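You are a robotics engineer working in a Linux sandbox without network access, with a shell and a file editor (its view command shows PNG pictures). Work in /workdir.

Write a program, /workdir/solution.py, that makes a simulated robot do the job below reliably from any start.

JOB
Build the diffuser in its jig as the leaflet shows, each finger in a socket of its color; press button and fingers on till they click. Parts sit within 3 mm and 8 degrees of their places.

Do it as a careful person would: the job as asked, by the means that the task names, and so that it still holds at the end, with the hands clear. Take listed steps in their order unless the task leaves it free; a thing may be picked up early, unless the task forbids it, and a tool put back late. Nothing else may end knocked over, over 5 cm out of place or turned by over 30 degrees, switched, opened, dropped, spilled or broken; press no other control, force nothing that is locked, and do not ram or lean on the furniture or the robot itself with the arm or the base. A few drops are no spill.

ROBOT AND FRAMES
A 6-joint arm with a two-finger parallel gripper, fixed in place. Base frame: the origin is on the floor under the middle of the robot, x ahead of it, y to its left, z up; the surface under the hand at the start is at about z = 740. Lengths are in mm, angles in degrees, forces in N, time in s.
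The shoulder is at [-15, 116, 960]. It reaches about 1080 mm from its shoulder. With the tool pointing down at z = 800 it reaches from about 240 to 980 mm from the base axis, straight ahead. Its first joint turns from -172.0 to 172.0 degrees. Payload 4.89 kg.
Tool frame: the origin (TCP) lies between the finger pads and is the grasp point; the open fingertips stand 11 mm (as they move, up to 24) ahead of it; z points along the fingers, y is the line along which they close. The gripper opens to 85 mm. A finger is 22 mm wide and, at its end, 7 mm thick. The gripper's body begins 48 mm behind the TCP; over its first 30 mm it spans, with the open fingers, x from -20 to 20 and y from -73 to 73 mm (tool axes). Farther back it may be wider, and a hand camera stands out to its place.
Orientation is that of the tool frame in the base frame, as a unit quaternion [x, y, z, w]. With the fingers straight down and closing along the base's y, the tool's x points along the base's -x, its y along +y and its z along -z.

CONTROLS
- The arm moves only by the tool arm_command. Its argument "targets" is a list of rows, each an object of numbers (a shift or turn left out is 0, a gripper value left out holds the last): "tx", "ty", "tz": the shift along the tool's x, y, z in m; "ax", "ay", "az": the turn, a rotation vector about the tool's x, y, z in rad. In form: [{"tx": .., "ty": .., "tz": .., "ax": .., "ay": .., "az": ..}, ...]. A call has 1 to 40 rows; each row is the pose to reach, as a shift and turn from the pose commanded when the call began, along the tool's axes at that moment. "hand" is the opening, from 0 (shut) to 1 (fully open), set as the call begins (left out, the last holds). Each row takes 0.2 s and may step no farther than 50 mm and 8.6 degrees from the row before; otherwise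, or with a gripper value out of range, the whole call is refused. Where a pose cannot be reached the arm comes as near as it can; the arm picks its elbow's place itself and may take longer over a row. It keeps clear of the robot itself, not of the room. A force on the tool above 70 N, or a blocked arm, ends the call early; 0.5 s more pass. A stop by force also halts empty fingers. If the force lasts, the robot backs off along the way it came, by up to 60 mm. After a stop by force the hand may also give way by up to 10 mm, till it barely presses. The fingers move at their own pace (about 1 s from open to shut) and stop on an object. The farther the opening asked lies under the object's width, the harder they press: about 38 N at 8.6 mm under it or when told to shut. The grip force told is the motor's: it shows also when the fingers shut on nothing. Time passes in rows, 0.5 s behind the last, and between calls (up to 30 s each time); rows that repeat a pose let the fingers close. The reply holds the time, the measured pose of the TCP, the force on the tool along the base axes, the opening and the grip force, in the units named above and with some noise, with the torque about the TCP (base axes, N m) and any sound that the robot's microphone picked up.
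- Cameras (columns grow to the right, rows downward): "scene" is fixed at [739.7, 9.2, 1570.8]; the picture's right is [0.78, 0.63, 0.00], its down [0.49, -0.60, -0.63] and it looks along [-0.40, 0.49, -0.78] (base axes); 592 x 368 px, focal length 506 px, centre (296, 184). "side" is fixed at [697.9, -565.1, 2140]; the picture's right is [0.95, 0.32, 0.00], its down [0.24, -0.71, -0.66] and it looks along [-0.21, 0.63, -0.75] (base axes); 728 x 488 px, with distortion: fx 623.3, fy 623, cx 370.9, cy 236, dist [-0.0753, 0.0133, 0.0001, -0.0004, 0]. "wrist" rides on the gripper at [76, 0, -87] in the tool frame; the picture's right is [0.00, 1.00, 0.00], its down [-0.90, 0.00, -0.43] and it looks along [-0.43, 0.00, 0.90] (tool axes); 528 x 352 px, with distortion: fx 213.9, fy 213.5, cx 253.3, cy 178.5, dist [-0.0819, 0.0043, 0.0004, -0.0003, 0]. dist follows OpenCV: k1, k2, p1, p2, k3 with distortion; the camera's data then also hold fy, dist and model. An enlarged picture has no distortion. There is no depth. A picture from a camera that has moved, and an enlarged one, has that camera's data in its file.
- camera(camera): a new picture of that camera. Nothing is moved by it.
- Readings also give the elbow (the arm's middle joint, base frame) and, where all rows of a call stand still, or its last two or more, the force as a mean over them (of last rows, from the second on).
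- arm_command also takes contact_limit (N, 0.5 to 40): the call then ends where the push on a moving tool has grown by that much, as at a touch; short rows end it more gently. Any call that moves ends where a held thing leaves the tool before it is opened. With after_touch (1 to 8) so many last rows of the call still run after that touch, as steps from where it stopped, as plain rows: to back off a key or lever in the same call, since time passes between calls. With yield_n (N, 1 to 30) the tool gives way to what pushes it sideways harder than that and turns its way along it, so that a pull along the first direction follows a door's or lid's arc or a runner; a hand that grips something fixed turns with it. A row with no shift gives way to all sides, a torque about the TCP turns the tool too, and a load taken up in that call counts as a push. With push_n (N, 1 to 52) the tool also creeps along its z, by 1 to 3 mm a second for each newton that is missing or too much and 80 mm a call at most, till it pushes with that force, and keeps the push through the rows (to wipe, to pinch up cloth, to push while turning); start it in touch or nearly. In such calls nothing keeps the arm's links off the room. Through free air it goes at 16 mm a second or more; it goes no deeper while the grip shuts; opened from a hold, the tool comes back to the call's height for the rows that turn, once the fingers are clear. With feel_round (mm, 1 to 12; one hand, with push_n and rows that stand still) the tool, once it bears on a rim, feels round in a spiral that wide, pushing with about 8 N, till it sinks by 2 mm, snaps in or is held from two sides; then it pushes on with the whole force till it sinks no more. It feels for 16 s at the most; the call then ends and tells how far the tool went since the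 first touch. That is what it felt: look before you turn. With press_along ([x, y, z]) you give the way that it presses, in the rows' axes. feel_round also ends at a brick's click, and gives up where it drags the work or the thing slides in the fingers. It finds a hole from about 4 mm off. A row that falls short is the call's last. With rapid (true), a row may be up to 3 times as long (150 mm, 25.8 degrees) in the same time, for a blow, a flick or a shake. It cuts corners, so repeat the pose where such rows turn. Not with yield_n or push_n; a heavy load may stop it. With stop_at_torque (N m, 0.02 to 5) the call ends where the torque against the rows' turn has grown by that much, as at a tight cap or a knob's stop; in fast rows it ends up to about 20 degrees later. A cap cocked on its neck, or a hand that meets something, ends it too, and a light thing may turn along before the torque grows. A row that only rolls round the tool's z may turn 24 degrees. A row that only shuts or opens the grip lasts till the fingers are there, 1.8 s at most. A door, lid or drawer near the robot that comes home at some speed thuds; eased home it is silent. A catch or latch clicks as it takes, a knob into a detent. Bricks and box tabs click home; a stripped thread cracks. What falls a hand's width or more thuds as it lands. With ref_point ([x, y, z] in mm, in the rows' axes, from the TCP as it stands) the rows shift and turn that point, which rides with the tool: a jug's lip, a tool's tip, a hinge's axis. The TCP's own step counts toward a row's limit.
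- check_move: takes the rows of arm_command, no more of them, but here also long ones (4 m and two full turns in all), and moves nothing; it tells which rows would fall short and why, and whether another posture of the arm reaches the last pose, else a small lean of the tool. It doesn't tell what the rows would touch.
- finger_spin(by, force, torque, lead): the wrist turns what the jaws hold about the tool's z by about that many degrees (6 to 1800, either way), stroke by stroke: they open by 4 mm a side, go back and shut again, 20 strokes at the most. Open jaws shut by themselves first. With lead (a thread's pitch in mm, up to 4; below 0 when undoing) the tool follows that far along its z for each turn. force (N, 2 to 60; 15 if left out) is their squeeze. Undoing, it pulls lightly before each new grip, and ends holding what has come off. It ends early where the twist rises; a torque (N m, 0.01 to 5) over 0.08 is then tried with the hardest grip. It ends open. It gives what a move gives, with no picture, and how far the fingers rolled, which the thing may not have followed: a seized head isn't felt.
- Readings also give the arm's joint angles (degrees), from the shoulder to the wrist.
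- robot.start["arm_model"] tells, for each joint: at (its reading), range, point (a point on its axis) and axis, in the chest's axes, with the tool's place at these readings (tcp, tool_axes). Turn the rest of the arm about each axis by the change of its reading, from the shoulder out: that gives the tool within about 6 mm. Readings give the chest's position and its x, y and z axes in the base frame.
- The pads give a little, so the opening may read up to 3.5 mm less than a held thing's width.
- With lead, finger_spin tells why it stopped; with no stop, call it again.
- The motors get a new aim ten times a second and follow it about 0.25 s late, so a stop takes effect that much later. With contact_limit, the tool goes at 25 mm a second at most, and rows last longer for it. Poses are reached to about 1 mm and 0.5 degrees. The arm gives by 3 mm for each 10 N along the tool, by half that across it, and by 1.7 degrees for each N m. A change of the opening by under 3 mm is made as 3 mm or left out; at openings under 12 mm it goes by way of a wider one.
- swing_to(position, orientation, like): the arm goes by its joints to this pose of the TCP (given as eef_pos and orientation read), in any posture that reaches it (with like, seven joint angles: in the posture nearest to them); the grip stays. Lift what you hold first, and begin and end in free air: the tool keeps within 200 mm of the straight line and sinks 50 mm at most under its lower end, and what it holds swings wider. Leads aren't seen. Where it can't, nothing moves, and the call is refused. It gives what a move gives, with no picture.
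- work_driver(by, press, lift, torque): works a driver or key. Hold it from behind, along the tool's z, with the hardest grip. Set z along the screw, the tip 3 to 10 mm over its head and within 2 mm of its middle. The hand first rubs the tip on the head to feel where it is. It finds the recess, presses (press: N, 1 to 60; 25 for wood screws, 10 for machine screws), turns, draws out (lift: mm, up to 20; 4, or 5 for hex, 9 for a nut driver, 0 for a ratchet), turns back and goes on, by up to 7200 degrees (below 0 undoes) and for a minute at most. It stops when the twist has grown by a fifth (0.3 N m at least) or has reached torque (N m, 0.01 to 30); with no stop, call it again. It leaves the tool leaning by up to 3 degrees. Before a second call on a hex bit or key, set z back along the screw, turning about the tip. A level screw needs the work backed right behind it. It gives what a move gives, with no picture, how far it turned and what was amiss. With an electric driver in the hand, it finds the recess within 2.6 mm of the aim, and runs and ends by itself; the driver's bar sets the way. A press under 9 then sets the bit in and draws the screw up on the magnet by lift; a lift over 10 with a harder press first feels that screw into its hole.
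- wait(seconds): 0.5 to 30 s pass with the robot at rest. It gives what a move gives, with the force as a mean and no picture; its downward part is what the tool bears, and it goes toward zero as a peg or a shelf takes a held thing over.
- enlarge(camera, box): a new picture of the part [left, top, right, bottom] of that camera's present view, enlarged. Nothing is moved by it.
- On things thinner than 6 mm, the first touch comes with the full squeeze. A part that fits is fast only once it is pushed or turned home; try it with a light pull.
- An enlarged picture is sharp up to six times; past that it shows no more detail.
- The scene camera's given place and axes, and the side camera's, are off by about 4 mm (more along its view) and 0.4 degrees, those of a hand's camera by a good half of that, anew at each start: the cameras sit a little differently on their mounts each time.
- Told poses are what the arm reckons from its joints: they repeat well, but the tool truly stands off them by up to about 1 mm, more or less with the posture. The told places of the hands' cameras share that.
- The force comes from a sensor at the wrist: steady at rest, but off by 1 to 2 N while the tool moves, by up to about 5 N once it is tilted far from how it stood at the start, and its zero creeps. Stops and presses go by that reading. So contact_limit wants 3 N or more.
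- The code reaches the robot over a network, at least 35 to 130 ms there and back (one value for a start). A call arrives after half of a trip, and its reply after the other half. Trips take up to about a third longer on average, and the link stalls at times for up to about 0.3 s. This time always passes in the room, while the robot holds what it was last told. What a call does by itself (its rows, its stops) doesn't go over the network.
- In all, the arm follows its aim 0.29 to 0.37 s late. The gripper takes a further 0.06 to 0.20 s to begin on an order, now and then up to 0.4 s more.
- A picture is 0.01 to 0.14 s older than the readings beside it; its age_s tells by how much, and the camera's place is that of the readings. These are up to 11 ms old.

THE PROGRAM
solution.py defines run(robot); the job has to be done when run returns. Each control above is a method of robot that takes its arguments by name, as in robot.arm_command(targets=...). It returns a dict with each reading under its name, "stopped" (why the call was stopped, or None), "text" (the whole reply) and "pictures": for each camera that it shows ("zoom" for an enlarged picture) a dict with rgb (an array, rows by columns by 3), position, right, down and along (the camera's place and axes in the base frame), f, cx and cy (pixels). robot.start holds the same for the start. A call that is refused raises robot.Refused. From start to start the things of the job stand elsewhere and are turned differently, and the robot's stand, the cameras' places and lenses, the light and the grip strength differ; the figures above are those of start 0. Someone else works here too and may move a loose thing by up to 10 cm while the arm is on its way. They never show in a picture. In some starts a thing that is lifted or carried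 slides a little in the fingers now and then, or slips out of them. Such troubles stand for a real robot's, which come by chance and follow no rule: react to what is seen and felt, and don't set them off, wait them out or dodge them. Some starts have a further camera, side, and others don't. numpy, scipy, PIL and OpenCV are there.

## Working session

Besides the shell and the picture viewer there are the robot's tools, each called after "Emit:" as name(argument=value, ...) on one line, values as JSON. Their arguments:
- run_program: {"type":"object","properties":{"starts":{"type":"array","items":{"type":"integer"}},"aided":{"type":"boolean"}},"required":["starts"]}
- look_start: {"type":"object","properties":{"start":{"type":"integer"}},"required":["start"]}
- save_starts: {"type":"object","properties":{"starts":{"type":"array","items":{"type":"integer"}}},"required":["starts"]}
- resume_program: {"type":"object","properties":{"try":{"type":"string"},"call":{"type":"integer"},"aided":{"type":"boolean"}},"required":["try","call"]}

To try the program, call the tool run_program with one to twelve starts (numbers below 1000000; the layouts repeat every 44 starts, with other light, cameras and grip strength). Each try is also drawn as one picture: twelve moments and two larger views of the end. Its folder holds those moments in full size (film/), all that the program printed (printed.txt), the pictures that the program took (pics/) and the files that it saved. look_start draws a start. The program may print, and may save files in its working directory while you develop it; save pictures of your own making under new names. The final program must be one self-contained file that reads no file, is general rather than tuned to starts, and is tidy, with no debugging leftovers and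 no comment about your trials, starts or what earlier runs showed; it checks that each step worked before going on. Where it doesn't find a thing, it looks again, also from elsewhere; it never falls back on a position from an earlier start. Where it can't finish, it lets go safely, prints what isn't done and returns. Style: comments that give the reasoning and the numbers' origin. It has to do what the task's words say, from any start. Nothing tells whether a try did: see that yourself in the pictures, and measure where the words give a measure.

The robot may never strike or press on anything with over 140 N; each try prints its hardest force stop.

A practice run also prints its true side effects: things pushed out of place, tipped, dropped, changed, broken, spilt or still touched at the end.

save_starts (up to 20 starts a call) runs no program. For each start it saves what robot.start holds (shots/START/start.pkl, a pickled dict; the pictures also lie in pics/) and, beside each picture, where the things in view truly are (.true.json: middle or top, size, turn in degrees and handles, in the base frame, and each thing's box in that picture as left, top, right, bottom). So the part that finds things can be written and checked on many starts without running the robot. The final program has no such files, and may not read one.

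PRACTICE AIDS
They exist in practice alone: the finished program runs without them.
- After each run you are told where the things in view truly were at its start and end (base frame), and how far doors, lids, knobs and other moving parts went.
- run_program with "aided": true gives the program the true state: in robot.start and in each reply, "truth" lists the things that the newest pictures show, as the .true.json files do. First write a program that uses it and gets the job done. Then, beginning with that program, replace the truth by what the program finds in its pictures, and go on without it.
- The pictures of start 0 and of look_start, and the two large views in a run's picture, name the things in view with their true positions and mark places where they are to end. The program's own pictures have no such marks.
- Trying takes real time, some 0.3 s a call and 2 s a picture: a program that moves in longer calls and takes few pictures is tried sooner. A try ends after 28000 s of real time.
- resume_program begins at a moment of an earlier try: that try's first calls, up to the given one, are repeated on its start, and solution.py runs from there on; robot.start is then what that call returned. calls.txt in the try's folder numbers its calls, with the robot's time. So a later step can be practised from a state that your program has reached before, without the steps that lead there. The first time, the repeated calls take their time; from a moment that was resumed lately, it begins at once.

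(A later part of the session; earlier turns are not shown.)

```bash
cd /workdir/dev; cat src/20_vision.py
```

```text
# ---------------------------------------------------------------- pictures

class View:
    """A picture with its camera; mount is the camera's shift and turn from its told pose."""

    def __init__(self, picture, mount=np.zeros(6), white=np.ones(3)):
        self.told_p = np.array(picture["position"], float)
        axes = np.array([picture["right"], picture["down"], picture["along"]], float).T
        self.told_R = Rotation.from_matrix(axes).as_matrix()
        self.focal = np.array([picture["f"], picture.get("fy") or picture["f"]], float)
        self.centre = np.array([picture["cx"], picture["cy"]], float)
        self.dist = picture.get("dist")
        self.rgb = (np.asarray(picture["rgb"]) / white).astype(np.float32)
        self.size = np.array(self.rgb.shape[1::-1])
        self.remount(mount)

    def remount(self, mount):
        self.p = self.told_p + self.told_R @ mount[:3]
        self.R = self.told_R @ turn(mount[3:])

    def depth(self, points):
        return (points - self.p) @ self.R[:, 2]

    def project(self, points):
        local = (points - self.p) @ self.R
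        x, y = np.moveaxis(local[..., :2] / np.maximum(local[..., 2:], 1e-3), -1, 0)
        if self.dist is not None:
            k1, k2, p1, p2, k3 = self.dist
            rr = np.minimum(x * x + y * y, 3.5)     # the lens model folds back farther out
            k = 1 + k1 * rr + k2 * rr ** 2 + k3 * rr ** 3
            x, y = (x * k + 2 * p1 * x * y + p2 * (rr + 2 * x * x),
                    y * k + 2 * p2 * x * y + p1 * (rr + 2 * y * y))
        return self.centre + self.focal * np.stack([x, y], -1)

    def shows(self, points, margin=0.0):
        pixel = self.project(points)
        return ((pixel > margin) & (pixel < self.size - margin)).all(-1)

    def sample(self, pixels):
        """Colours at a grid of pixel positions; NaN outside the picture."""
        x, y = np.moveaxis(np.clip(pixels - 0.5, -9, 9999).astype(np.float32), -1, 0)
        return cv2.remap(self.rgb, x.copy(), y.copy(), cv2.INTER_LINEAR, borderValue=(np.nan,) * 3)

    def blank(self, points):
        """Takes what lies behind a convex body out of the picture."""
        hull = cv2.convexHull(np.rint(np.clip(self.project(points), -5e3, 5e3)).astype(np.int32))
        self.rgb[cv2.fillConvexPoly(np.zeros(self.rgb.shape[:2], np.uint8), hull, 1) > 0] = np.nan

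    def without(self, bodies, rim=2.0):
        """A copy with these bodies (their points) and a rim round them taken out."""
        view = copy.deepcopy(self)
        for points in bodies:
            view.blank(swollen(points, rim))
        return view

    def from_above(self, centre, half, step):
        """The level plane through centre, to scale: its colours and its points."""
        ticks = np.arange(-half, half + step / 2, step)
        x, y = np.meshgrid(ticks, ticks)
        points = centre + np.stack([x, y, 0 * x], -1)
        return self.sample(self.project(points)), points


def swollen(points, rim):
    return np.concatenate([points + shift for shift in rim * np.r_[np.eye(3), -np.eye(3)]])


def tone(rgb, name):
    """How much of a part's colour a pixel has. Pink is told from the red box by its blue."""
    r, g, b = np.moveaxis(rgb, -1, 0)
    if name == "pink":
        return np.minimum(r - g, 3 * (b - g))
    if name == "teal":
        return np.minimum(g - r, b - r)
    return -g if name == "dark" else g


def purity(rgb, name):
    """Tone apart from brightness: about 0.27 on a finger, under 0.05 on bench and mats."""
    return np.nan_to_num(tone(rgb, name) / (rgb.sum(-1) + 0.1))


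def disc(radius):
    return cv2.getStructuringElement(cv2.MORPH_ELLIPSE, (2 * round(radius) + 1,) * 2)


def blobs(mask, points, smallest, largest):
    """The points of each connected patch whose area (mm2) lies within the limits."""
    labels, _ = ndimage.label(mask)
    cell = norm(points[0, 1] - points[0, 0]) ** 2
    found = []
    for number, window in enumerate(ndimage.find_objects(labels), 1):
        patch = points[window][labels[window] == number]
        if smallest <= len(patch) * cell <= largest:
            found.append(patch)
    return found


def dark_spots(rgb, points, across, ratio):
    """Mask of spots up to so many mm across that are darker than all round them."""
    step = norm(points[0, 1] - points[0, 0])
    green = cv2.GaussianBlur(np.nan_to_num(rgb[..., 1]), (0, 0), 0.7)
    ground = cv2.morphologyEx(green, cv2.MORPH_CLOSE, disc(across / 2 / step))
    return (green < ratio * ground) & np.isfinite(rgb[..., 1])


# ------------------------------------------------------ fitting the models

def lathe(profile, at=(0.0, 0.0)):
    """Points on the circles of a round piece about the z axis."""
    angle = np.linspace(0, 2 * np.pi, 72, endpoint=False)
    return np.concatenate([np.c_[at[0] + r * np.cos(angle), at[1] + r * np.sin(angle), z + 0 * angle]
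                           for z, r in profile])


def socket_offset(index):
    """Socket 0 is pink and lies on the plate's x axis; the colours alternate."""
    return SOCKET_CIRCLE * heading(60 * index)


def socket_colour(index):
    return ("pink", "teal")[index % 2]


# A model is a list of convex pieces, each with the tone that is higher inside
# its outline than outside ("any" where that depends on what lies behind).
MODELS = {
    "hole": [(lathe([(0, RACK_HOLE)]), "dark")],
    "bowl": [(lathe([(RIM_TOP, RIM_INSIDE)]), "dark"), (lathe([(RIM_TOP, RIM_RADIUS)]), "any")],
    "baffle": [(lathe([(25, 4.5)]), "dark"), (lathe([(25, 8)]), "any"), (lathe([(0, 24), (3, 24)]), "any")],
    "button": [(lathe(BUTTON_BODY), "dark")],
    "plate": [(lathe([(PLATE_FACE, SOCKET_RING)], socket_offset(k)), socket_colour(k)) for k in range(6)],
    **{c: [(lathe(FINGER_PEG[c]), c), (lathe(FINGER_BODY[c]), c)] for c in FINGERS},
}


@dataclass(eq=False)
class Thing:
    """A part and its pose: p is the middle of its underside (a finger's shoulder), R's z its axis."""
    kind: str
    p: np.ndarray
    R: np.ndarray
    match: float = 0.0      # share of the model's outline that the picture confirmed

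    @property
    def axis(self):
        return self.R[:, 2]

    @property
    def upright(self):
        return self.axis[2] > 0.94

    @property
    def middle(self):
        return self.place(MIDDLE[self.kind] * UP)

    def moved(self, change):
        """After a shift along and a turn about its own axes."""
        return Thing(self.kind, self.p + self.R @ change[:3], self.R @ turn(change[3:]))

    def place(self, points):
        return self.p + points @ self.R.T

    def own(self, points):
        """Points in its own coordinates."""
        return (points - self.p) @ self.R

    def carried_by(self, tool):
        """From the tool's coordinates to the room's."""
        return Thing(self.kind, tool.place(self.p), tool.R @ self.R, self.match)

    def seen_from(self, tool):
        """From the room's coordinates to the tool's."""
        return Thing(self.kind, tool.own(self.p), tool.R.T @ self.R, self.match)


def outline(view, thing):
    """Points along the model's visible outline: (own coordinates, outward normals, tone) a piece."""
    pieces = MODELS[thing.kind]
    pixels = [view.project(thing.place(points)).astype(np.float32) for points, _ in pieces]
    hulls = [cv2.convexHull(pixel, returnPoints=False)[:, 0] for pixel in pixels]
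    scale = view.focal[0] / view.depth(thing.p)
    for k, (points, name) in enumerate(pieces):
        loop = np.append(hulls[k], hulls[k][0])
        edges = np.diff(pixels[k][loop], axis=0)
        run = np.append(0, np.cumsum(norm(edges)))
        at = np.linspace(0, run[-1], int(np.clip(run[-1] / scale / 0.8, 24, 120)), endpoint=False)
        own = np.stack([np.interp(at, run, column) for column in points[loop].T], -1)
        edge = edges[np.searchsorted(run, at, "right") - 1]
        normals = np.c_[edge[:, 1], -edge[:, 0]] / norm(edge)[:, None]
        pixel = view.project(thing.place(own))
        normals *= np.sign(((pixel - pixel.mean(0)) * normals).sum(1))[:, None]
        keep = np.ones(len(own), bool)
        if thing.kind in FINGERS:           # peg and body each cover a stretch of the other
            other = pixels[1 - k][hulls[1 - k]]
            keep = np.array([cv2.pointPolygonTest(other, tuple(u), True) < -0.4 * scale for u in pixel])
        if keep.any():
            yield own[keep], normals[keep], name


def find_edges(view, thing, span):
    """Seeks the picture's edge within span mm of each outline point.

    Gives the points, their normals, the edge pixels, px per mm, which are real edges,
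    and which are in sight at all.
    """
    found = []
    offsets = np.arange(-span - 1, span + 1.01, 0.05)
    for own, normals, name in outline(view, thing):
        world = thing.place(own)
        scale = view.focal[0] / view.depth(world)
        line = view.project(world)[:, None] + (normals * scale[:, None])[:, None] * offsets[:, None]
        colours = view.sample(line)
        blur = max(0.2, 1.2 / scale.mean()) / 0.05
        slope = -ndimage.gaussian_filter1d(tone(colours, name), blur, axis=1, order=1)
        in_sight = np.isfinite(slope[:, len(offsets) // 2])
        slope = np.nan_to_num(abs(slope) if name == "any" else slope)
        peaks = (slope[:, 1:-1] >= slope[:, :-2]) & (slope[:, 1:-1] > slope[:, 2:])
        best = 1 + (slope[:, 1:-1] * peaks * np.exp(-0.5 * (offsets[1:-1] / span) ** 2)).argmax(1)
        rows = np.arange(len(own))
        # An edge is a step of at least 3.5 % of the bench's white; grain stays under that.
        step = slope[rows, best] * blur * np.sqrt(2 * np.pi)
        found.append((own, normals, line[rows, best], scale, in_sight & (step > 0.035), in_sight))
    return [np.concatenate(column) for column in zip(*found)]


def track(views, guess, freedom, spans=(3.0, 1.5, 0.8, 0.6)):
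    """Fits a thing's outline to the pictures' edges.

    freedom is how far the guess may be off: mm along, then degrees about, its own axes.
    """
    change, freedom = np.zeros(6), np.array(freedom, float)
    for span in spans:
        edges = [find_edges(view, guess.moved(change), span) for view in views]
        real, in_sight = (np.concatenate([e[k] for e in edges]) for k in (4, 5))

        def gaps(trial):
            thing = guess.moved(trial)
            return np.concatenate([((view.project(thing.place(own)) - seen) * normals).sum(1) / scale
                                   for view, (own, normals, seen, scale, _, _) in zip(views, edges)])

        def errors(trial):
            # Far edges belong to something else and count for less and less. Neighbouring
            # points err alike, so each is trusted to 0.5 mm only against the guess.
            gap, soft = gaps(trial)[real], span / 3
            return np.append(np.sign(gap) * soft * np.sqrt(np.log1p((gap / soft) ** 2)) / 0.5,
                             trial / freedom)

        change = least_squares(errors, change, x_scale=np.minimum(freedom, 1), max_nfev=15).x
    thing = guess.moved(change)
    thing.match = float(np.sum(real & (abs(gaps(change)) < 0.4)) / max(in_sight.sum(), len(real) / 4))
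    return thing


# Freedoms of a thing that stands, of a plate, of a finger that lies (its x is down), and of anything.
STANDING, FLAT = (9, 9, 0.1, 0.1, 0.1, 0.1), (9, 9, 0.1, 0.1, 0.1, 20)
LYING, FREE = (0.1, 9, 9, 30, 0.2, 0.1), (9, 9, 9, 30, 30, 5)


def resting_freedom(part):
    return FLAT if part.kind == "plate" else STANDING if part.upright else LYING


def lying_finger(colour, shoulder, angle, floor):
    """A finger at rest on a floor, its tip toward angle."""
    dip = FINGER_DIP[colour]
    rise = FINGER_RADIUS * np.cos(np.radians(dip)) + FINGER_BODY[colour][1][0] * np.sin(np.radians(dip))
    return Thing(colour, level(shoulder, floor + rise), turn(angle * UP) @ turn([0, 90 + dip, 0]))


def floor_under(finger):
    """The floor that a finger would lie flat on."""
    return finger.p[2] - lying_finger(finger.kind, finger.p, 0, 0.0).p[2]


def finger_along(colour, middle, axis):
    R = turn(bearing(axis) * UP) @ turn([0, np.degrees(np.arccos(np.clip(axis[2], -1, 1))), 0])
    return Thing(colour, middle - MIDDLE[colour] * R[:, 2], R)


def end_for_end(finger):
    """The other way in which a lying finger's patch of colour can be read."""
    shoulder = finger.place(2 * MIDDLE[finger.kind] * UP)
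    return lying_finger(finger.kind, shoulder, bearing(-finger.axis), floor_under(finger))


def fingers_from_silhouettes(views, rough):
    """Likely poses of a finger that may stand, lie or lean any way, from views of two sides."""
    colour, patches = rough.kind, []
    for view in views:
        mask = ndimage.binary_opening(purity(view.rgb, colour) > 0.12, disc(2))
        if not mask.any():
            return []
        labels, _ = ndimage.label(mask)
        pixels = np.argwhere(mask)[:, ::-1] + 0.5
        # The patch with the most colour within a finger's length of where it is expected.
        reach = 25 * view.focal[0] / view.depth(rough.middle)
        weights = np.exp(-(norm(pixels - view.project(rough.middle)) / reach) ** 2)
        pixels = pixels[labels[mask] == np.bincount(labels[mask], weights).argmax()]
        patches.append(pixels[::len(pixels) // 200 + 1])
    middle = least_squares(lambda p: np.concatenate([view.project(p) - patch.mean(0) for view, patch in zip(views, patches)]),
                           rough.middle).x
    # The finger is a row of balls here. They should cover the patches, and lie on them.
    heights = np.linspace(-PEG + 3, FINGER_TOP[colour] - 3, 10)
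    radii = np.interp(heights, *np.transpose(FINGER_PEG[colour] + FINGER_BODY[colour]))
    random = np.random.default_rng(0)
    axes, middles = random.normal(size=(600, 3)), middle + random.normal(0, 2, (600, 3))
    for spread in (0.3, 0.15, 0.08, 0.0):
        axes /= norm(axes)[:, None]
        balls = middles[:, None] + (heights - MIDDLE[colour])[:, None] * axes[:, None]
        scores = 0
        for view, patch in zip(views, patches):
            centres, scale = view.project(balls), view.focal[0] / view.depth(middle)
            gaps = norm(centres[:, :, None] - patch) / scale
            colours = view.sample(centres)
            scores += (gaps < radii[:, None] + 0.5).any(1).mean(1)
            scores += np.where(np.isfinite(colours[..., 0]), purity(colours, colour) > 0.12, 0.7).mean(1)
        best = np.repeat(np.argsort(-scores)[:20], 30)
        axes = axes[best] + random.normal(0, spread, (600, 3))
        middles = middles[best] + random.normal(0, 12 * spread, (600, 3))
    return [finger_along(colour, middles[k], way * axes[k]) for k in (0, 150, 300) for way in (1, -1)]
```

```bash
cd /workdir/dev; cat src/25_spotting.py src/30_arm.py
```

```text
# ------------------------------------------------- spotting things from afar

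def spot_rack(view, table, robot_at):
    """The rack, a 2 x 3 grid of holes in a board paler than its mat, or None."""
    middle = view.p + view.R[:, 2] * (table + RACK_TOP - view.p[2]) / view.R[2, 2]
    step = max(0.8, 0.7 * view.depth(middle) / view.focal[0])
    rgb, points = view.from_above(middle, 400 * step, step)
    spots = np.reshape([patch.mean(0) for patch in blobs(dark_spots(rgb, points, 24, 0.75), points, 35, 260)], (-1, 3))
    board = np.array([(x, y, RACK_TOP) for x in (-33, 0, 33) for y in (-60, -25, 25, 60)])
    around = np.array([(x, y, 0) for x in (-56, 0, 56) for y in (-82, -25, 25, 82) if x or abs(y) > 80])
    best, best_score = None, 0.0
    for a, b in zip(*np.nonzero(abs(norm(spots[:, None] - spots) - 50) < 4)):
        R = turn((bearing(spots[b] - spots[a]) - 90) * UP)
        if R[:, 1] @ (spots[a] - robot_at) < 0:     # its y axis is the one that leads away from the robot
            continue
        for hole in RACK_HOLES[:4]:
            rack = Thing("rack", spots[a] - R @ hole, R)
            gaps = norm(rack.place(RACK_HOLES)[:, None] - spots)
            hits = gaps.min(1) < 5
            if hits.sum() < 4:                      # fingers may stand in a hole or two
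                continue
            pale, dim = (np.nan_to_num(view.sample(view.project(rack.place(grid))[None])[0, :, 1])
                         for grid in (board, around))
            contrast = np.percentile(pale, 20) / (np.median(dim) + 1e-3)
            score = hits.sum() + min(contrast, 2)
            if contrast > 1.25 and score > best_score:
                seen, own = spots[gaps.argmin(1)][hits], RACK_HOLES[hits]
                twist = np.sum(((seen - seen.mean(0)) @ [1, 1j, 0]) * np.conj((own - own.mean(0)) @ [1, 1j, 0]))
                R_fit = turn(np.degrees(np.angle(twist)) * UP)
                best, best_score = Thing("rack", seen.mean(0) - R_fit @ own.mean(0), R_fit), score
    return best


def spot_plates(rgb, points, floor):
    """Plates, by their ring of pink and teal sockets 40 mm apart."""
    rings = {colour: np.reshape([patch.mean(0) for patch in blobs(purity(rgb, colour) > 0.1, points, 70, 340)], (-1, 3))
             for colour in FINGERS}
    found = []
    for pink in rings["pink"]:
        for teal in rings["teal"][abs(norm(rings["teal"] - pink) - SOCKET_CIRCLE) < 4]:
            for side in (120, -120):
                angle = bearing(teal - pink) + side
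                plate = Thing("plate", level(pink - SOCKET_CIRCLE * heading(angle), floor), turn(angle * UP))
                hits = sum(norm((rings[socket_colour(k)] - plate.place(socket_offset(k)))[:, :2]).min() < 6
                           for k in range(6))
                if hits >= 4 and all(norm(other.p - plate.p) > 30 for other in found):
                    found.append(plate)
    return found


@lru_cache(maxsize=None)
def finger_stencil(colour, angle):
    """A lying finger from above at 1 px a mm, shoulder in the middle: positive on it, negative round it."""
    shape = np.zeros((81, 81), np.uint8)
    finger = lying_finger(colour, np.zeros(3), angle, 0.0)
    for points, _ in MODELS[colour]:
        corners = np.rint((finger.place(points)[:, :2] + 40) * 16).astype(np.int32)
        cv2.fillConvexPoly(shape, cv2.convexHull(corners), 1, shift=4)
    border = cv2.dilate(shape, disc(3)) - shape
    return ((shape - 0.6 * border) / shape.sum()).astype(np.float32)


def spot_fingers(rgb, points, colour, floor):
    """Lying fingers in a top view at 1 px a mm. A patch may hold several that touch."""
    labels, _ = ndimage.label(purity(rgb, colour) > 0.12)
    found = []
    for number, window in enumerate(ndimage.find_objects(labels), 1):
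        window = tuple(slice(max(side.start - 5, 0), side.stop + 5) for side in window)
        mask, places = (labels[window] == number).astype(np.float32), points[window]
        while 150 < mask.sum() < 1900:      # from half a short finger to three long ones
            scores = [cv2.filter2D(mask, -1, finger_stencil(colour, angle), borderType=cv2.BORDER_CONSTANT)
                      for angle in range(0, 360, 10)]
            k, row, column = np.unravel_index(np.argmax(scores), np.shape(scores))
            if scores[k][row, column] < 0.55:
                break
            found.append(lying_finger(colour, places[row, column], 10 * k, floor))
            mask[distance_to(found[-1], places) < 2] = 0
    return found


def spot_strays(rgb, points, floor, smallest):
    """Patches of a finger's colour of any shape; each is taken for a finger on its peg for now."""
    return [Thing(colour, level(patch.mean(0), floor + PEG), np.eye(3)) for colour in FINGERS
            for patch in blobs(ndimage.binary_opening(purity(rgb, colour) > 0.12, disc(2)), points, smallest, 1200)]


def socket_filled(view, socket):
    """An empty socket has a dark mouth in its coloured ring; a finger covers it."""
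    mouth, ring = (np.median(tone(view.sample(view.project(socket.place(lathe([(0, radius)])))[None]), socket.kind))
                   for radius in (1.0, SOCKET_RING - 1))
    return bool(mouth > 0.4 * ring)


def spot_standing_fingers(view, holes):
    """Fingers that stand in these holes: their colour shows all along the axis."""
    found = []
    for hole in holes:
        for colour in FINGERS:
            pixels = view.project(hole + np.linspace(0, FINGER_TOP[colour], 8)[:, None] * UP)
            if np.mean(purity(view.sample(pixels[None]), colour) > 0.12) > 0.8:
                found.append(Thing(colour, hole, np.eye(3)))
    return found


def round_blobs(mask, points, smallest, largest):
    return [patch.mean(0) for patch in blobs(mask, points, smallest, largest)
            if norm(patch - patch.mean(0)).max() < 1.6 * np.sqrt(len(patch) / np.pi)]


def spot_buttons(rgb, points, floor):
    """The button is darker than the bench. Its gloss can be as bright as the mat, but is grey."""
    smooth = cv2.GaussianBlur(np.nan_to_num(rgb), (0, 0), 1.0)
    green = smooth[..., 1] / (smooth.mean(-1) + 0.01) - 1      # about 0.09 on the mat
    mat = cv2.morphologyEx(green, cv2.MORPH_CLOSE, disc(20))
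    grey = (mat > 0.05) & (green < 0.4 * mat) & (smooth[..., 1] < 0.8) & np.isfinite(rgb[..., 1])
    mask = ndimage.binary_opening(ndimage.binary_fill_holes(dark_spots(rgb, points, 40, 0.6) | grey), disc(7))
    mask = ndimage.binary_propagation(ndimage.binary_erosion(mask & (abs(green) < 0.05), disc(4)), mask=mask)
    return [Thing("button", level(middle, floor), np.eye(3)) for middle in round_blobs(mask, points, 280, 800)]


def spot_baffles(rgb, points, floor):
    """The baffle shows best by its dark bore (64 mm2) in a pale hub."""
    colourless = np.maximum(purity(rgb, "pink"), purity(rgb, "teal")) < 0.12
    mask = dark_spots(rgb, points, 13, 0.5) & ndimage.binary_erosion(colourless, disc(4))
    return [Thing("baffle", level(middle, floor), np.eye(3)) for middle in round_blobs(mask, points, 30, 100)]


def box_distance(excess):
    """Signed distance from a box, given by how much points exceed it along each axis."""
    return norm(np.maximum(excess, 0)) + np.minimum(excess.max(-1), 0)


def distance_to(thing, points):
    own = thing.own(points)
    r, z = norm(own[..., :2]), own[..., 2]
    return np.min([box_distance(np.stack([np.maximum(r - outer, inner - r) if inner else r - outer,
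                                          np.maximum(bottom - z, z - top)], -1))
                   for bottom, top, inner, outer in SOLIDS[thing.kind]], axis=0)


def solid_points(thing):
    return thing.place(lathe([(z, outer) for bottom, top, _, outer in SOLIDS[thing.kind] for z in (bottom, top)])[::3])


# ------------------------------------------------------------ hand and arm

FULL_OPENING, PAD_HALF = 85.0, 11.0
CAMERA_AT = np.array([75.7, 0.0, -87.0])
TIP_LINE = 0.06     # the fingertips show from 3.5 degrees under the camera's axis on


@dataclass(frozen=True, eq=False)
class Pose:
    """A tool pose with the closing line level.

    yaw is the heading of the camera's side; it is not wrapped, so that a move
    never turns through the last joint's stop. tilt swings the fingers toward
    that heading, which lifts the camera.
    """
    p: np.ndarray
    yaw: float
    tilt: float = 0.0

    @cached_property
    def R(self):
        ahead = heading(self.yaw)
        return np.c_[ahead, np.cross(-UP, ahead), -UP] @ turn([0, self.tilt, 0])

    def shifted(self, shift):
        return Pose(self.p + shift, self.yaw, self.tilt)

    def at(self, point):
        return Pose(np.array(point, float), self.yaw, self.tilt)

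    def place(self, points):
        return self.p + points @ self.R.T

    def own(self, points):
        return (points - self.p) @ self.R

    def line_to(self, goal, step=45.0, angle=8.0):
        """Evenly spaced poses up to goal; the defaults stay under a row's 50 mm and 8.6 degrees."""
        swing = np.hypot(goal.yaw - self.yaw, goal.tilt - self.tilt)
        count = max(1, int(np.ceil(max(norm(goal.p - self.p) / step, swing / angle))))
        return [Pose(self.p + t * (goal.p - self.p), self.yaw + t * (goal.yaw - self.yaw),
                     self.tilt + t * (goal.tilt - self.tilt)) for t in np.arange(1, count + 1) / count]


def tip_lead(opening):
    """How far the fingertips stand ahead of the TCP; they swing on 57.5 mm links (checked by touch)."""
    return np.sqrt(57.5 ** 2 - (opening / 2 - 5.7) ** 2) - 33.4


def tip_drop(opening, tilt):
    """How far the pads' lowest corner lies under the TCP."""
    return tip_lead(opening) * np.cos(np.radians(tilt)) + PAD_HALF * abs(np.sin(np.radians(tilt)))


def box_points(low, high, spacing):
    ticks = [np.linspace(a, b, int(np.ceil((b - a) / spacing)) + 1) for a, b in zip(low, high)]
    return np.stack(np.meshgrid(*ticks), -1).reshape(-1, 3)


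@lru_cache(maxsize=None)
def hand_points(opening):
    """Points over the hand's surface in tool coordinates: (the pads' ends, all the rest)."""
    gap, tip = opening / 2, tip_lead(opening)
    pad = box_points([-PAD_HALF, gap, tip - 8], [PAD_HALF, gap + 7, tip], 4)
    # Sections of a finger as (z, half width, inner y, outer y), from pad to housing.
    sections = np.array([(tip - 8, 11, gap, gap + 14), (tip - 36, 12, gap, gap + 15),
                         (tip - 48, 20, gap, gap + 31), (-68, 20, 10, max(66, gap + 31)),
                         (-92, 20, 10, max(66, gap + 31))])
    links = []
    for z in np.arange(sections[0, 0], sections[-1, 0], -7):
        half, inner, outer = (np.interp(-z, -sections[:, 0], sections[:, k]) for k in (1, 2, 3))
        links += [(x, y, z) for x in (-half, 0, half) for y in (inner, (inner + outer) / 2, outer)]
    mirror = np.array([1, -1, 1])
    housing = lathe([(-64, 22)] + [(z, 39) for z in range(-85, -200, -22)])[::4]
    camera = CAMERA_AT + box_points([-14, -14, -27], [14, 14, 1], 14) @ turn([0, -25.5, 0]).T
    back_box = box_points([-58, -13, -122], [-36, 13, -72], 13)
    return np.r_[pad, pad * mirror], np.r_[links, links * mirror, housing, camera, back_box]


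class Linkage:
    """Closed-form reach of the elbow-up arm, with its lengths taken from the arm model."""

    def __init__(self, start):
        model = start["arm_model"]
        chest = np.array(start["chest position"], float)
        points, tcp = chest + np.array(model["point"]), chest + np.array(model["tcp"])
        self.base = points[0]
        out, side = heading(model["at"][0]), heading(model["at"][0] + 90)
        flat = [np.array([(p - self.base) @ out, p[2]]) for p in points]
        self.upper, self.fore = norm(flat[3] - flat[1]), norm(flat[4] - flat[3])
        self.offset = (points[6] - self.base) @ side
        self.tool = (tcp - points[5]) @ np.array(model["tool_axes"])[2]
        wrist = tcp - self.tool * np.array(model["tool_axes"])[2]
        self.link = norm(wrist - points[5])

    def homeward(self, point):
        """The yaw with the last joint in mid-range: the camera faces the robot."""
        return bearing(point - self.base) + 172

    def wrist(self, pose):
        """Middles of the three wrist housings, or None if the pose is out of easy reach."""
        x, _, z = pose.R.T
        last = pose.p - self.tool * z
        spoke = (last - self.base)[:2]
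        if norm(spoke) < 1.3 * self.offset:
            return None
        swing = bearing(spoke) - np.degrees(np.arcsin(self.offset / norm(spoke)))
        side = heading(swing + 90)
        link = np.cross(side, z)
        if norm(link) < 0.45:       # within 27 degrees of the wrist's singular pose
            return None
        link /= norm(link)
        middle = last + self.link * link
        span = np.hypot((middle - self.base) @ heading(swing), middle[2] - self.base[2])
        bend = (span ** 2 - self.upper ** 2 - self.fore ** 2) / (2 * self.upper * self.fore)
        roll = np.degrees(np.arctan2(np.cross(link, x) @ z, link @ x))
        # The elbow's range is 2 to 164 degrees and the last joint's +-175; keep inside.
        if not np.cos(np.radians(152)) < bend < np.cos(np.radians(11)) or abs(roll) > 169:
            return None
        return np.array([last, middle, middle - self.offset * side])


class Arm:
    """Sends poses as rows and keeps track of the commanded pose that rows count from."""

    def __init__(self, robot):
        self.robot = robot
        self.reading = robot.start
        self.linkage = Linkage(robot.start)
        self.opening = self.width
        self.clicked = False
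        self.pose = Pose(self.p, self.linkage.homeward(self.p))
        self.resume_from_reading()

    @property
    def p(self):
        return np.array(self.reading["eef_pos"], float)

    @property
    def width(self):
        return float(self.reading["gripper_width"])

    @property
    def force(self):
        return np.array(self.reading["contact_force"], float)

    @property
    def tool(self):
        """The pose as read; it lies up to 1 mm off the commanded one."""
        return Thing("tool", self.p, Rotation.from_quat(self.reading["orientation"]).as_matrix())

    def resume_from_reading(self):
        self.R = self.tool.R
        yaw = self.pose.yaw + wrap(bearing(self.R[:, 1]) + 90 - self.pose.yaw)
        self.pose = Pose(self.p, yaw, float(np.degrees(np.arctan2(self.R[:, 2] @ heading(yaw), -self.R[2, 2]))))

    def rows(self, poses):
        return [dict(zip(("tx", "ty", "tz", "ax", "ay", "az"),
                         map(float, np.r_[(pose.p - self.pose.p) @ self.R / 1000,
                                          Rotation.from_matrix(self.R.T @ pose.R).as_rotvec()])))
                for pose in poses]

    def send(self, poses, **options):
        """Runs the poses; False if the arm was stopped or fell short on the way."""
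        for first in range(0, len(poses), 40):
            part = poses[first:first + 40]
            self.reading = self.robot.arm_command(targets=self.rows(part), **options)
            heard = [line for line in self.reading["text"].splitlines() if line.startswith("heard")]
            self.clicked |= any("snap" in line or "click" in line for line in heard)
            # A load bends the arm off its aim; without one, such a gap means that it fell short.
            short = norm(self.p - part[-1].p) > 8 and norm(self.force) < 6 and first + 40 >= len(poses)
            if self.reading["stopped"] or short or "out of reach" in self.reading["text"]:
                self.stopped_on(part)
                return False
            self.pose, self.R = part[-1], part[-1].R
        return True

    def stopped_on(self, poses):
        """After a touch the commanded pose lies on the rows' line, else it is the measured one."""
        way = poses[-1].p - self.pose.p
        if "lies on" in self.reading["text"] and norm(way) > 0:
            self.pose = self.pose.shifted(way * ((self.p - self.pose.p) @ way) / (way @ way))
        else:
            self.resume_from_reading()

    def set_hand(self, opening):
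        """Opens to so many mm, or shuts with 0. The call lasts till the fingers are there."""
        if opening == 0 or abs(opening - self.width) > 1:
            self.send([self.pose], hand=opening / FULL_OPENING)
        self.opening = self.width

    def slide(self, point, step=12.0):
        """A short straight move that ends at rest."""
        goal = self.pose.at(point)
        return self.send(self.pose.line_to(goal, step) + [goal])

    def feel(self, point, limit, step=5.0):
        """Goes straight toward point; True if it met a push of limit N on the way."""
        return not self.send(self.pose.line_to(self.pose.at(point), step), contact_limit=limit)

    def centre_on(self, point):
        """Takes out the sideways part of the arm's standing error, as far as joint friction lets it."""
        for _ in range(3):
            error = level(point - self.p, 0)
            if norm(error) < 0.55:
                break
            self.slide(self.pose.p + 0.8 * error)
```

```bash
cd /workdir/dev; cat src/40_bench.py src/50_planner.py src/60_eyes.py
```

```text
# --------------------------------------------------------------- the bench

# The station's frame lies under the jig: x to the right, y away from the robot.
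JIG_FROM_RACK = np.array([-150.0, 50.0, 0.0])
LEGS, LEG_TOP = np.array([59 * heading(angle) for angle in (0, 90, 180, 270)]), 74.0
# What the hand keeps off, as corners of boxes: the rack, the neighbours' work (hair rollers
# and their taller heater on the left, a folding brush on the right), and the jig's legs.
BRUSH = np.array([(315, -70, -99), (425, 5, 24)])
KEEP_OFF = [((109, -116, -99), (191, 16, RACK_TOP)), ((-900, -165, -99), (-243, 200, 68)),
            ((-900, -165, -99), (-415, 200, 140)), BRUSH,
            *((leg - (7, 7, 99), leg + (7, 7, LEG_TOP)) for leg in LEGS)]
# The leaflets stand behind the mat and lean back by 35 degrees. Until the foot of the
# diffuser's has been seen, and for the neighbours', the mat's edge plus 25 mm stands for it.
LEAFLET_FOOT, LEAFLET_LEAN, LEAFLET_TOP, LEAFLET_HALF = 149.0, np.radians(35), 275.0, 185.0
# Where parts are sought: between the neighbours, from the bench's edge to the leaflets.
PARTS_LOW, PARTS_HIGH = np.array([-240.0, -430.0]), np.array([420.0, 165.0])
TALLEST = 140.0


class Bench:
    """What stands where, and how much room that leaves."""

    def __init__(self, rack):
        self.rack = rack
        self.table = float(rack.p[2])
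        self.station = Thing("station", rack.place(JIG_FROM_RACK), rack.R)
        self.bowl = Thing("bowl", self.station.p, rack.R)
        self.loose, self.built = [], []
        self.foot = (0.0, LEAFLET_FOOT)     # the leaflet's foot, as slope and offset of a line

    @property
    def holes(self):
        return self.rack.place(RACK_HOLES)

    def fitted(self, kind):
        return [part for part in self.built if part.kind == kind]

    def known(self, kind):
        return [part for part in self.loose if part.kind == kind]

    def missing(self, kind):
        """How many parts of a kind are still to be fitted."""
        return (3 if kind in FINGERS else 1) - len(self.fitted(kind))

    def socket(self, index):
        """The place of a finger that is home."""
        plate = self.fitted("plate")[0]
        return Thing(socket_colour(index), plate.place(socket_offset(index) + PLATE_FACE * UP), plate.R)

    def open_sockets(self, colour):
        sockets = [self.socket(index) for index in range(6) if socket_colour(index) == colour]
        return [socket for socket in sockets if all(norm(finger.p - socket.p) > 15 for finger in self.fitted(colour))]

    def on_jig(self, point):
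        return norm((point - self.bowl.p)[:2]) < RIM_RADIUS and point[2] > self.table + SEAT["baffle"]

    def floor_at(self, point):
        """The height of what a thing there rests on: face plate, rack or bench."""
        on_rack = (abs(self.rack.own(point)[:2]) < RACK_HALF).all()
        return self.table + (FACE_HOME if self.on_jig(point) else RACK_TOP * on_rack)

    def room(self, points, ignore=None):
        """The least distance from points to anything but the bench top."""
        own = self.station.own(points)
        foot = np.where(abs(own[:, 0]) < LEAFLET_HALF, np.polyval(self.foot, own[:, 0]), LEAFLET_FOOT)
        slope = (foot - own[:, 1]) * np.cos(LEAFLET_LEAN) + own[:, 2] * np.sin(LEAFLET_LEAN)
        gaps = [np.maximum(slope, own[:, 2] - LEAFLET_TOP).min()]
        near = own[:, 2] < max(TALLEST + 30, own[:, 2].min() + 30)
        own, points = own[near], points[near]
        gaps += [box_distance(np.maximum(low - own, own - high)).min() for low, high in KEEP_OFF]
        gaps += [distance_to(thing, points).min() for thing in [self.bowl] + self.built + self.loose
                 if thing is not ignore]
        return min(gaps)

    def find_leaflet(self, view):
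        """Its foot is the nearest thin dark line across the bare bench behind the mat."""
        x, y = np.meshgrid(np.arange(-150.0, 151, 4), np.arange(130.0, 240))
        feet = []
        for slope in np.arange(-0.2, 0.21, 0.01):
            green = view.sample(view.project(self.station.place(np.stack([x, y + slope * x, 0 * x], -1))))[..., 1]
            darkness = np.median(np.nan_to_num(1 - green[6:] / green[:-6]), axis=1)
            peaks = np.nonzero((darkness > 0.12) & (darkness >= ndimage.maximum_filter1d(darkness, 5)))[0]
            if len(peaks):
                feet.append((darkness[peaks[0]], slope, y[peaks[0] + 6, 0]))
        if feet:
            _, slope, offset = max(feet)
            self.foot = (slope, offset - 5)     # the printed frame, 4 mm in, may have been taken for it

    def behind_jig(self, eye, points):
        """Which points the jig, or what is built on it, hides from an eye. It is taken in slices."""
        slices = [(self.bowl.p, height, radius) for height, radius in
                  ((10, 42), (28, 42), (48, 44), (62, 55), (78, 63), (RIM_TOP, 63))]
        slices += [(leg, height, 9) for leg in self.station.place(LEGS) for height in (12, 30, 48, 66)]
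        slices += [(self.bowl.p, height, 49) for height in (105, 123)] * (len(self.built) > 3)
        start = points @ [1, 1j, 0]
        drift = (eye @ [1, 1j, 0] - start) / (eye[2] - points[..., 2])
        return np.any([abs(start + drift * (self.table + height - points[..., 2]) - centre @ [1, 1j, 0]) < radius
                       for centre, height, radius in slices], axis=0)

    def in_sight(self, view, points):
        """Which points of the search area a picture shows; the fingertips cut in under its middle."""
        local, own = (points - view.p) @ view.R, self.station.own(points)[..., :2]
        on_brush = ((own > BRUSH[0, :2] - 10) & (own < BRUSH[1, :2] + 10)).all(-1)      # it is teal, too
        return (view.shows(points) & (local[..., 1] < TIP_LINE * local[..., 2]) & ~on_brush
                & ((own > PARTS_LOW) & (own < PARTS_HIGH)).all(-1) & ~self.behind_jig(view.p, points))

    def spot(self, view, centre, half):
        """Rough poses of the loose parts in a picture, and of the fingers' colours that are left over."""
        def top_view(height, explained):
            rgb, points = view.without(map(solid_points, explained)).from_above(level(centre, self.table + height), half, 1.0)
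            rgb[~self.in_sight(view, points)] = np.nan
            return rgb, points

        found = spot_standing_fingers(view, self.holes[self.in_sight(view, self.holes)])
        if self.missing("plate"):
            found += spot_plates(*top_view(FINGER_RADIUS, []), self.table)
        low = top_view(FINGER_RADIUS, found)
        others = [part for colour in FINGERS for part in spot_fingers(*low, colour, self.table)]
        if self.missing("button"):
            others += spot_buttons(*low, self.table)
        if self.missing("baffle"):      # the rack's holes look like its bore
            others += [part for part in spot_baffles(*top_view(25, found), self.table)
                       if norm((self.holes - part.p)[:, :2]).min() > 12]
        # A loose plate that is only partly in the picture would pass for strays.
        strays = [] if self.missing("plate") else spot_strays(*top_view(FINGER_RADIUS, found + others), self.table, 70)
        for part in others + strays:
            part.p[2] += self.floor_at(part.middle) - self.table
        return found + others, strays

    def update(self, view, centre, half):
        """Replaces what was known of the part of the bench that the picture shows."""
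        found, strays = self.spot(view, centre, half)

        def outdated(part):
            points = solid_points(part)
            return (self.in_sight(view, points).all() and (abs(points - centre)[:, :2] < half).all()
                    or any(new.kind == part.kind and distance_to(new, part.middle) < 3 for new in found))

        self.loose = [part for part in self.loose if not outdated(part)] + found
        self.loose += [stray for stray in strays
                       if all(distance_to(part, stray.p) > 10 for part in self.known(stray.kind))]

    def colours_on_plate(self):
        """The points of each socket ring and fitted finger."""
        return ([self.socket(index).place(lathe([(0, SOCKET_RING)])) for index in range(6)]
                + [solid_points(finger) for colour in FINGERS for finger in self.fitted(colour)])

    def update_plate(self, view, plate):
        """Takes over the fitted plate's new pose, and what lies or stands on it that should not."""
        before = copy.copy(self.fitted("plate")[0])
        for part in self.built[1:]:     # the baffle lies free under it
            moved = part.seen_from(before).carried_by(plate)
            part.p, part.R = moved.p, moved.R
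        face = plate.place(PLATE_FACE * UP)
        rgb, points = view.without(self.colours_on_plate()).from_above(face + FINGER_RADIUS * UP, RIM_RADIUS, 1.0)
        rgb[norm((points - face)[..., :2]) > RIM_RADIUS - 2] = np.nan
        strays = spot_strays(rgb, points, face[2], 40)
        strays += [socket for colour in FINGERS for socket in self.open_sockets(colour) if socket_filled(view, socket)]
        if self.missing("button"):
            strays += [part for part in spot_buttons(rgb, points, face[2]) if norm(part.p - face) > 20]
        self.loose = [part for part in self.loose if not self.on_jig(part.middle)]
        for stray in strays:            # rings can cut a finger's patch in two
            if all(norm(stray.p - part.p) > 30 for part in self.known(stray.kind)):
                self.loose.append(stray)


# ------------------------------------------------------------ planning poses

WRIST_RADIUS = 68.0
# Room that is ample, that will just do, and that is kept while travelling fast.
AMPLE, SCANT, TRAVEL = 7.0, 2.5, 14.0
# A TCP this high over the bench takes any part over the built diffuser.
CRUISE = 180.0
# The lean for taking a lying finger; the other 50 degrees are swung out at the rack.
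# More would bring the camera down on the bench.
UPEND = -40.0


@dataclass(eq=False)
class Grip:
    """A tool pose at a part, the width held there, and the opening to come with."""
    pose: Pose
    width: float
    opening: float


class Planner:
    """Chooses poses and routes that are in reach and clear of everything known."""

    def __init__(self, linkage, bench):
        self.linkage, self.bench = linkage, bench

    def pose(self, point, yaw, tilt=0.0):
        """With the yaw unwrapped into the last joint's range."""
        home = self.linkage.homeward(point)
        return Pose(np.array(point, float), home + wrap(yaw - home), tilt)

    def margin(self, pose, opening, load=None, ignore=None):
        """The room round hand, wrist and load (in tool coordinates); -inf if out of reach."""
        wrist = self.linkage.wrist(pose)
        if wrist is None:
            return -np.inf
        pads, rest = (pose.place(points) for points in hand_points(round(opening)))
        # The pads work 1 mm over a floor on purpose, so only what stands beside them counts.
        points = [rest, pads + AMPLE / 2 * UP]
        if load is not None:
            points.append(pose.place(solid_points(load)))
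        return min(self.bench.room(np.concatenate(points), ignore), rest[:, 2].min() - self.bench.table + AMPLE / 2,
                   self.bench.room(wrist, ignore) - WRIST_RADIUS, wrist[:, 2].min() - self.bench.table - WRIST_RADIUS)

    def raised(self, pose, z):
        """pose lifted to z. Reach shrinks with height, so it is drawn in where it has to be."""
        inward = level(self.linkage.base - pose.p, 0)
        for pull in range(0, 61, 6):
            lifted = pose.at(level(pose.p, max(pose.p[2], z)) + pull * inward / norm(inward))
            if self.linkage.wrist(lifted) is not None:
                break
        return lifted

    def lift_margin(self, pose, lifted, opening, load=None):
        """Nothing overhangs, so the way straight up is clear; a slanting one has to be checked."""
        if norm((lifted.p - pose.p)[:2]) < 1:
            return np.inf
        return min(self.margin(step, opening, load) for step in pose.line_to(lifted, 15))

    def working_margin(self, pose, opening, ignore=None):
        """The room at a pose and on the way up from it."""
        above = pose.shifted(45 * UP)
        margin = self.margin(pose, opening, ignore=ignore) if self.linkage.wrist(above) is not None else -np.inf
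        if margin < SCANT:
            return margin
        return min(margin, self.lift_margin(above, self.raised(above, self.bench.table + CRUISE), opening))

    @staticmethod
    def choose(options, margin_of, least=SCANT):
        """The first option with ample room, else the roomiest that will do, else None."""
        best = None
        for option in options:
            margin = margin_of(option)
            if margin >= AMPLE:
                return option
            if margin > least + 0.5 * (best is not None):
                best, least = option, margin
        return best

    def choose_grip(self, grips, part, least=SCANT):
        return self.choose(grips, lambda grip: self.working_margin(grip.pose, grip.opening, part), least)

    def route(self, start, goal, opening, load=None):
        """Corners of the lowest clear way: up, across and down, else by way of easier reach."""
        def inward(pose):
            spoke = level(pose.p - self.linkage.base, 0)
            return Pose(pose.p - spoke * max(0.0, 1 - 700 / norm(spoke)), pose.yaw)

        for detour in (False, True):
            for height in self.bench.table + np.arange(60, 331, 30):
                first, last = self.raised(start, height), self.raised(goal, height)
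                corners = [first] + [inward(first), inward(last)] * detour + [last]
                if all(self.margin(pose, opening, load) >= TRAVEL
                       for a, b in zip([first] + corners, corners) for pose in a.line_to(b, 20, 6)[::-1]) \
                        and all(self.lift_margin(*leg, opening, load) > 0 for leg in ((start, first), (goal, last))):
                    return corners + [goal]
        return None

    def gaze(self, target, distance, yaw, tilt=0.0, aim=0.15):
        """The pose that has target before the camera; aim 0.15 is the middle of its free view."""
        pose = self.pose(target, yaw, tilt)
        return self.pose(target - pose.R @ (CAMERA_AT + distance * np.array([-aim, 0, 1]) / np.hypot(aim, 1)), yaw, tilt)

    def lookout(self, target, distance, radius, opening, yaw, load=None):
        """A pose to see a patch from as steeply as may be, past the jig, with little turning from yaw."""
        patch = target + lathe([(0, radius)])[::6]
        on_jig = norm((target - self.bench.bowl.p)[:2]) < RIM_RADIUS
        options = []
        for turned in range(-165, 166, 15):
            for tilt in (0, 10, -10, 20, -20, 30, -30):
                for farther in (0, 40):
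                    pose = self.gaze(target, distance + farther, yaw + turned, tilt)
                    eye = pose.place(CAMERA_AT)
                    hidden = 0 if on_jig else self.bench.behind_jig(eye, patch).mean()
                    slant = np.degrees(np.arccos((eye - target)[2] / norm(eye - target)))
                    options.append((300 * hidden + max(slant, 9) + 0.3 * abs(tilt) + 0.1 * abs(pose.yaw - yaw)
                                    + 0.2 * farther, pose))
        return next((pose for _, pose in sorted(options, key=lambda option: option[0])
                     if self.margin(pose, opening, load) >= TRAVEL and self.working_margin(pose, opening) > 0), None)

    def upright_grip(self, part, yaw, tilt):
        """Round the hub of a standing part, with the pads' middle line crossing its axis."""
        width, low, middle = HUB[part.kind]
        pose = self.pose(part.p, yaw, tilt)
        ahead = (low + tip_drop(width, tilt) - middle) / np.cos(np.radians(tilt))
        return Grip(pose.at(part.p + middle * UP - ahead * pose.R[:, 2]), width, width + 11)

    def upright_grips(self, part, tilts=(0, -7, 7, -14, 14, -24, 24)):
        home = self.linkage.homeward(part.p)
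        return (self.upright_grip(part, home + turned, tilt) for tilt in tilts
                for turned in sorted(range(-165, 166, 15), key=abs))

    def floor_grip(self, point, floor, yaw, tilt, width, opening, shift=0.0):
        """The pads' low corner 1 mm over the floor, and point shift mm off the middle of what they cover."""
        sine, cosine = abs(np.sin(np.radians(tilt))), np.cos(np.radians(tilt))
        rise = point[2] - floor - 1
        inset = min(PAD_HALF, rise / max(2 * sine, 1e-6))
        on_pad = np.array([-np.sign(tilt) * (PAD_HALF - inset), 0, tip_lead(width) - (rise - inset * sine) / cosine])
        pose = self.pose(point, yaw, tilt)
        return Grip(pose.at(point - pose.R @ on_pad + shift * heading(yaw)), width, opening)

    def upending_grips(self, finger):
        """Leaning over the tip. The pads cover the thick end and leave 5 mm of peg free below them."""
        floor, tip = floor_under(finger), bearing(finger.axis)
        lean = UPEND - 0.4 * FINGER_DIP[finger.kind]
        return (self.floor_grip(finger.place(13 * UP), floor, tip, lean, 14, opening) for opening in (25, 21))

    def shifting_grips(self, finger):
        """Near upright grips that only serve to lay a finger elsewhere.

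        Taken askew, it turns into line as the pads close; it can also be taken by its ends.
        """
        floor, tip = floor_under(finger), bearing(finger.axis)
        length = PEG + FINGER_TOP[finger.kind]
        for by_ends, askew in ((False, 0), (True, 0), (False, 18), (False, -18), (True, 10), (True, -10),
                               (False, 35), (False, -35)):
            width, along = (length, length / 2 - PEG) if by_ends else (14, 8)
            across = width / np.cos(np.radians(askew)) + (6 if by_ends else 22) * np.tan(np.radians(abs(askew)))
            for tilt in (0, -6, 6, -13, 13, -22, 22, -32, 32):
                for side in (0, 180):
                    for shift, spare in ((0, 10), (6, 7), (-6, 7)):
                        yield self.floor_grip(finger.place(along * UP), floor, tip + side + askew + 90 * by_ends,
                                              tilt, width, across + spare, shift * (abs(tilt) < 20))

    def holding(self, held, point, yaw, tilt):
        """The pose that brings a held part's origin to point."""
        pose = self.pose(point, yaw, tilt)
        return pose.at(point - pose.R @ held.p)

    def free_spots(self, part):
        """Open places on the bench before the jig, the nearest first."""
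        spots = [self.bench.station.place(np.array([x, y, 0.0])) for x in range(-160, 161, 40)
                 for y in range(-130, -331, -40)]
        need = 40 + SOLIDS[part.kind][0][3]
        return sorted((spot for spot in spots if self.bench.room(spot[None] + 5 * UP) > need),
                      key=lambda spot: norm(spot - self.bench.station.place(np.array([0, -210.0, 0]))))


def floor_under(finger):
    return finger.p[2] - lying_finger(finger.kind, finger.p, 0, 0.0).p[2]


def upright_tilt(held):
    """The hand's tilt at which a held part stands upright."""
    return float(np.degrees(np.arctan2(held.axis[0], -held.axis[2])))


# ---------------------------------------------------------- the hand's camera

CREAM = np.array([1.12, 1.08, 1.0])     # the rack's colour against the bench's white


class Eyes:
    """Takes pictures with the hand's camera, corrected for its mount and colour cast."""

    def __init__(self, robot, arm):
        self.robot, self.arm = robot, arm
        self.mount, self.white = np.zeros(6), np.full(3, 170.0)
        self.lens = View(robot.start["pictures"]["wrist"])      # kept in tool coordinates
        self.lens.p, self.lens.R = CAMERA_AT, arm.tool.R.T @ self.lens.R
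        self.offsets = []

    def view(self, reply):
        """The told camera place can stand 2 mm off the told tool, the same way in any pose.

        Turning the hand would double that error, so it is taken out; the mean is free of noise.
        """
        self.arm.reading = {**self.arm.reading, **reply}
        picture, = reply["pictures"].values()
        self.offsets.append(picture["position"] - self.arm.tool.place(CAMERA_AT))
        return View({**picture, "position": picture["position"] - np.mean(self.offsets, 0)}, self.mount, self.white)

    def whole(self):
        return self.view(self.robot.camera(camera="wrist"))

    def zoom(self, points, lowest_row=np.inf):
        """An enlargement round the points; past six times it would show no more."""
        pixels = self.lens.project(self.arm.tool.own(points))
        pixels = np.clip(pixels, 0, np.minimum(self.lens.size, (np.inf, lowest_row)))
        low, high = pixels.min(0), pixels.max(0)
        half = self.lens.size / 2 * np.clip(((high - low + 8) / self.lens.size).max(), 1 / 6, 1)
        middle = np.clip((low + high) / 2, half, self.lens.size - half)
        box = np.rint(np.r_[middle - half, middle + half]).astype(int).tolist()
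        return self.view(self.robot.enlarge(camera="wrist", box=box))

    def patch(self, centre, radius):
        """A picture of the bench round a point."""
        return self.zoom(centre + lathe([(0, radius)]), self.lens.centre[1] + TIP_LINE * self.lens.focal[1])

    def close_up(self, thing, rim=5.0):
        """A picture of a thing, with the hand's own fingers blanked out."""
        view = self.zoom(swollen(solid_points(thing), rim))
        gap, tip = self.arm.width / 2 - 0.8, tip_lead(self.arm.width) + 0.8
        for low, high in (((-12, gap, tip - 40), (12, gap + 17, tip)), ((-20, gap + 2, -60), (20, gap + 34, tip - 40))):
            for side in (1, -1):
                view.blank(self.arm.tool.place(box_points(low, high, 99) * [1, side, 1]))
        return view

    def balance(self, view, rack):
        board = view.from_above(rack.p + RACK_TOP * UP, 30, 2.0)[0]
        self.white = self.white * np.nanmedian(board, axis=(0, 1)) / CREAM

    @staticmethod
    def sight_holes(view, rack):
        """The numbers of the rack's open holes in a picture, and their pixels."""
        rgb, points = view.from_above(rack.p + RACK_TOP * UP, 80, 0.5)
        spots = [patch.mean(0) for patch in blobs(dark_spots(rgb, points, 20, 0.75), points, 55, 130)]
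        holes, sighted = rack.place(RACK_HOLES), {}
        for spot in spots:
            number = int(norm(holes - spot).argmin())
            hole = track([view], Thing("hole", spot, np.eye(3)), STANDING, (1.5, 0.8, 0.6))
            if norm(holes[number] - spot) < 15 and hole.match > 0.8:
                sighted[number] = view.project(hole.p)
        return sighted

    def calibrate(self, sightings, rack):
        """Solves for the mount and the rack's pose so that all pictures agree on the holes."""
        def errors(values):
            holes = rack.moved(np.r_[values[6:9], 0, 0, values[9]]).place(RACK_HOLES)
            misses = []
            for view, sighted in sightings:
                view.remount(values[:6])
                misses += [(view.project(holes[k]) - pixel) * view.depth(holes[k]) / view.focal
                           for k, pixel in sighted.items()]
            # Holes are found to 0.2 mm; the task gives the mount as off by about 2.5 mm and 0.25 degrees.
            return np.r_[np.ravel(misses) / 0.2, values / [2.5, 2.5, 4, 0.25, 0.25, 0.25, 30, 30, 10, 10]]

        fit = least_squares(errors, np.r_[self.mount, np.zeros(4)], loss="soft_l1", f_scale=2.0)
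        self.mount = fit.x[:6]
        return rack.moved(np.r_[fit.x[6:9], 0, 0, fit.x[9]]), 0.2 * np.sqrt(np.mean(fit.fun[:-10] ** 2))
```

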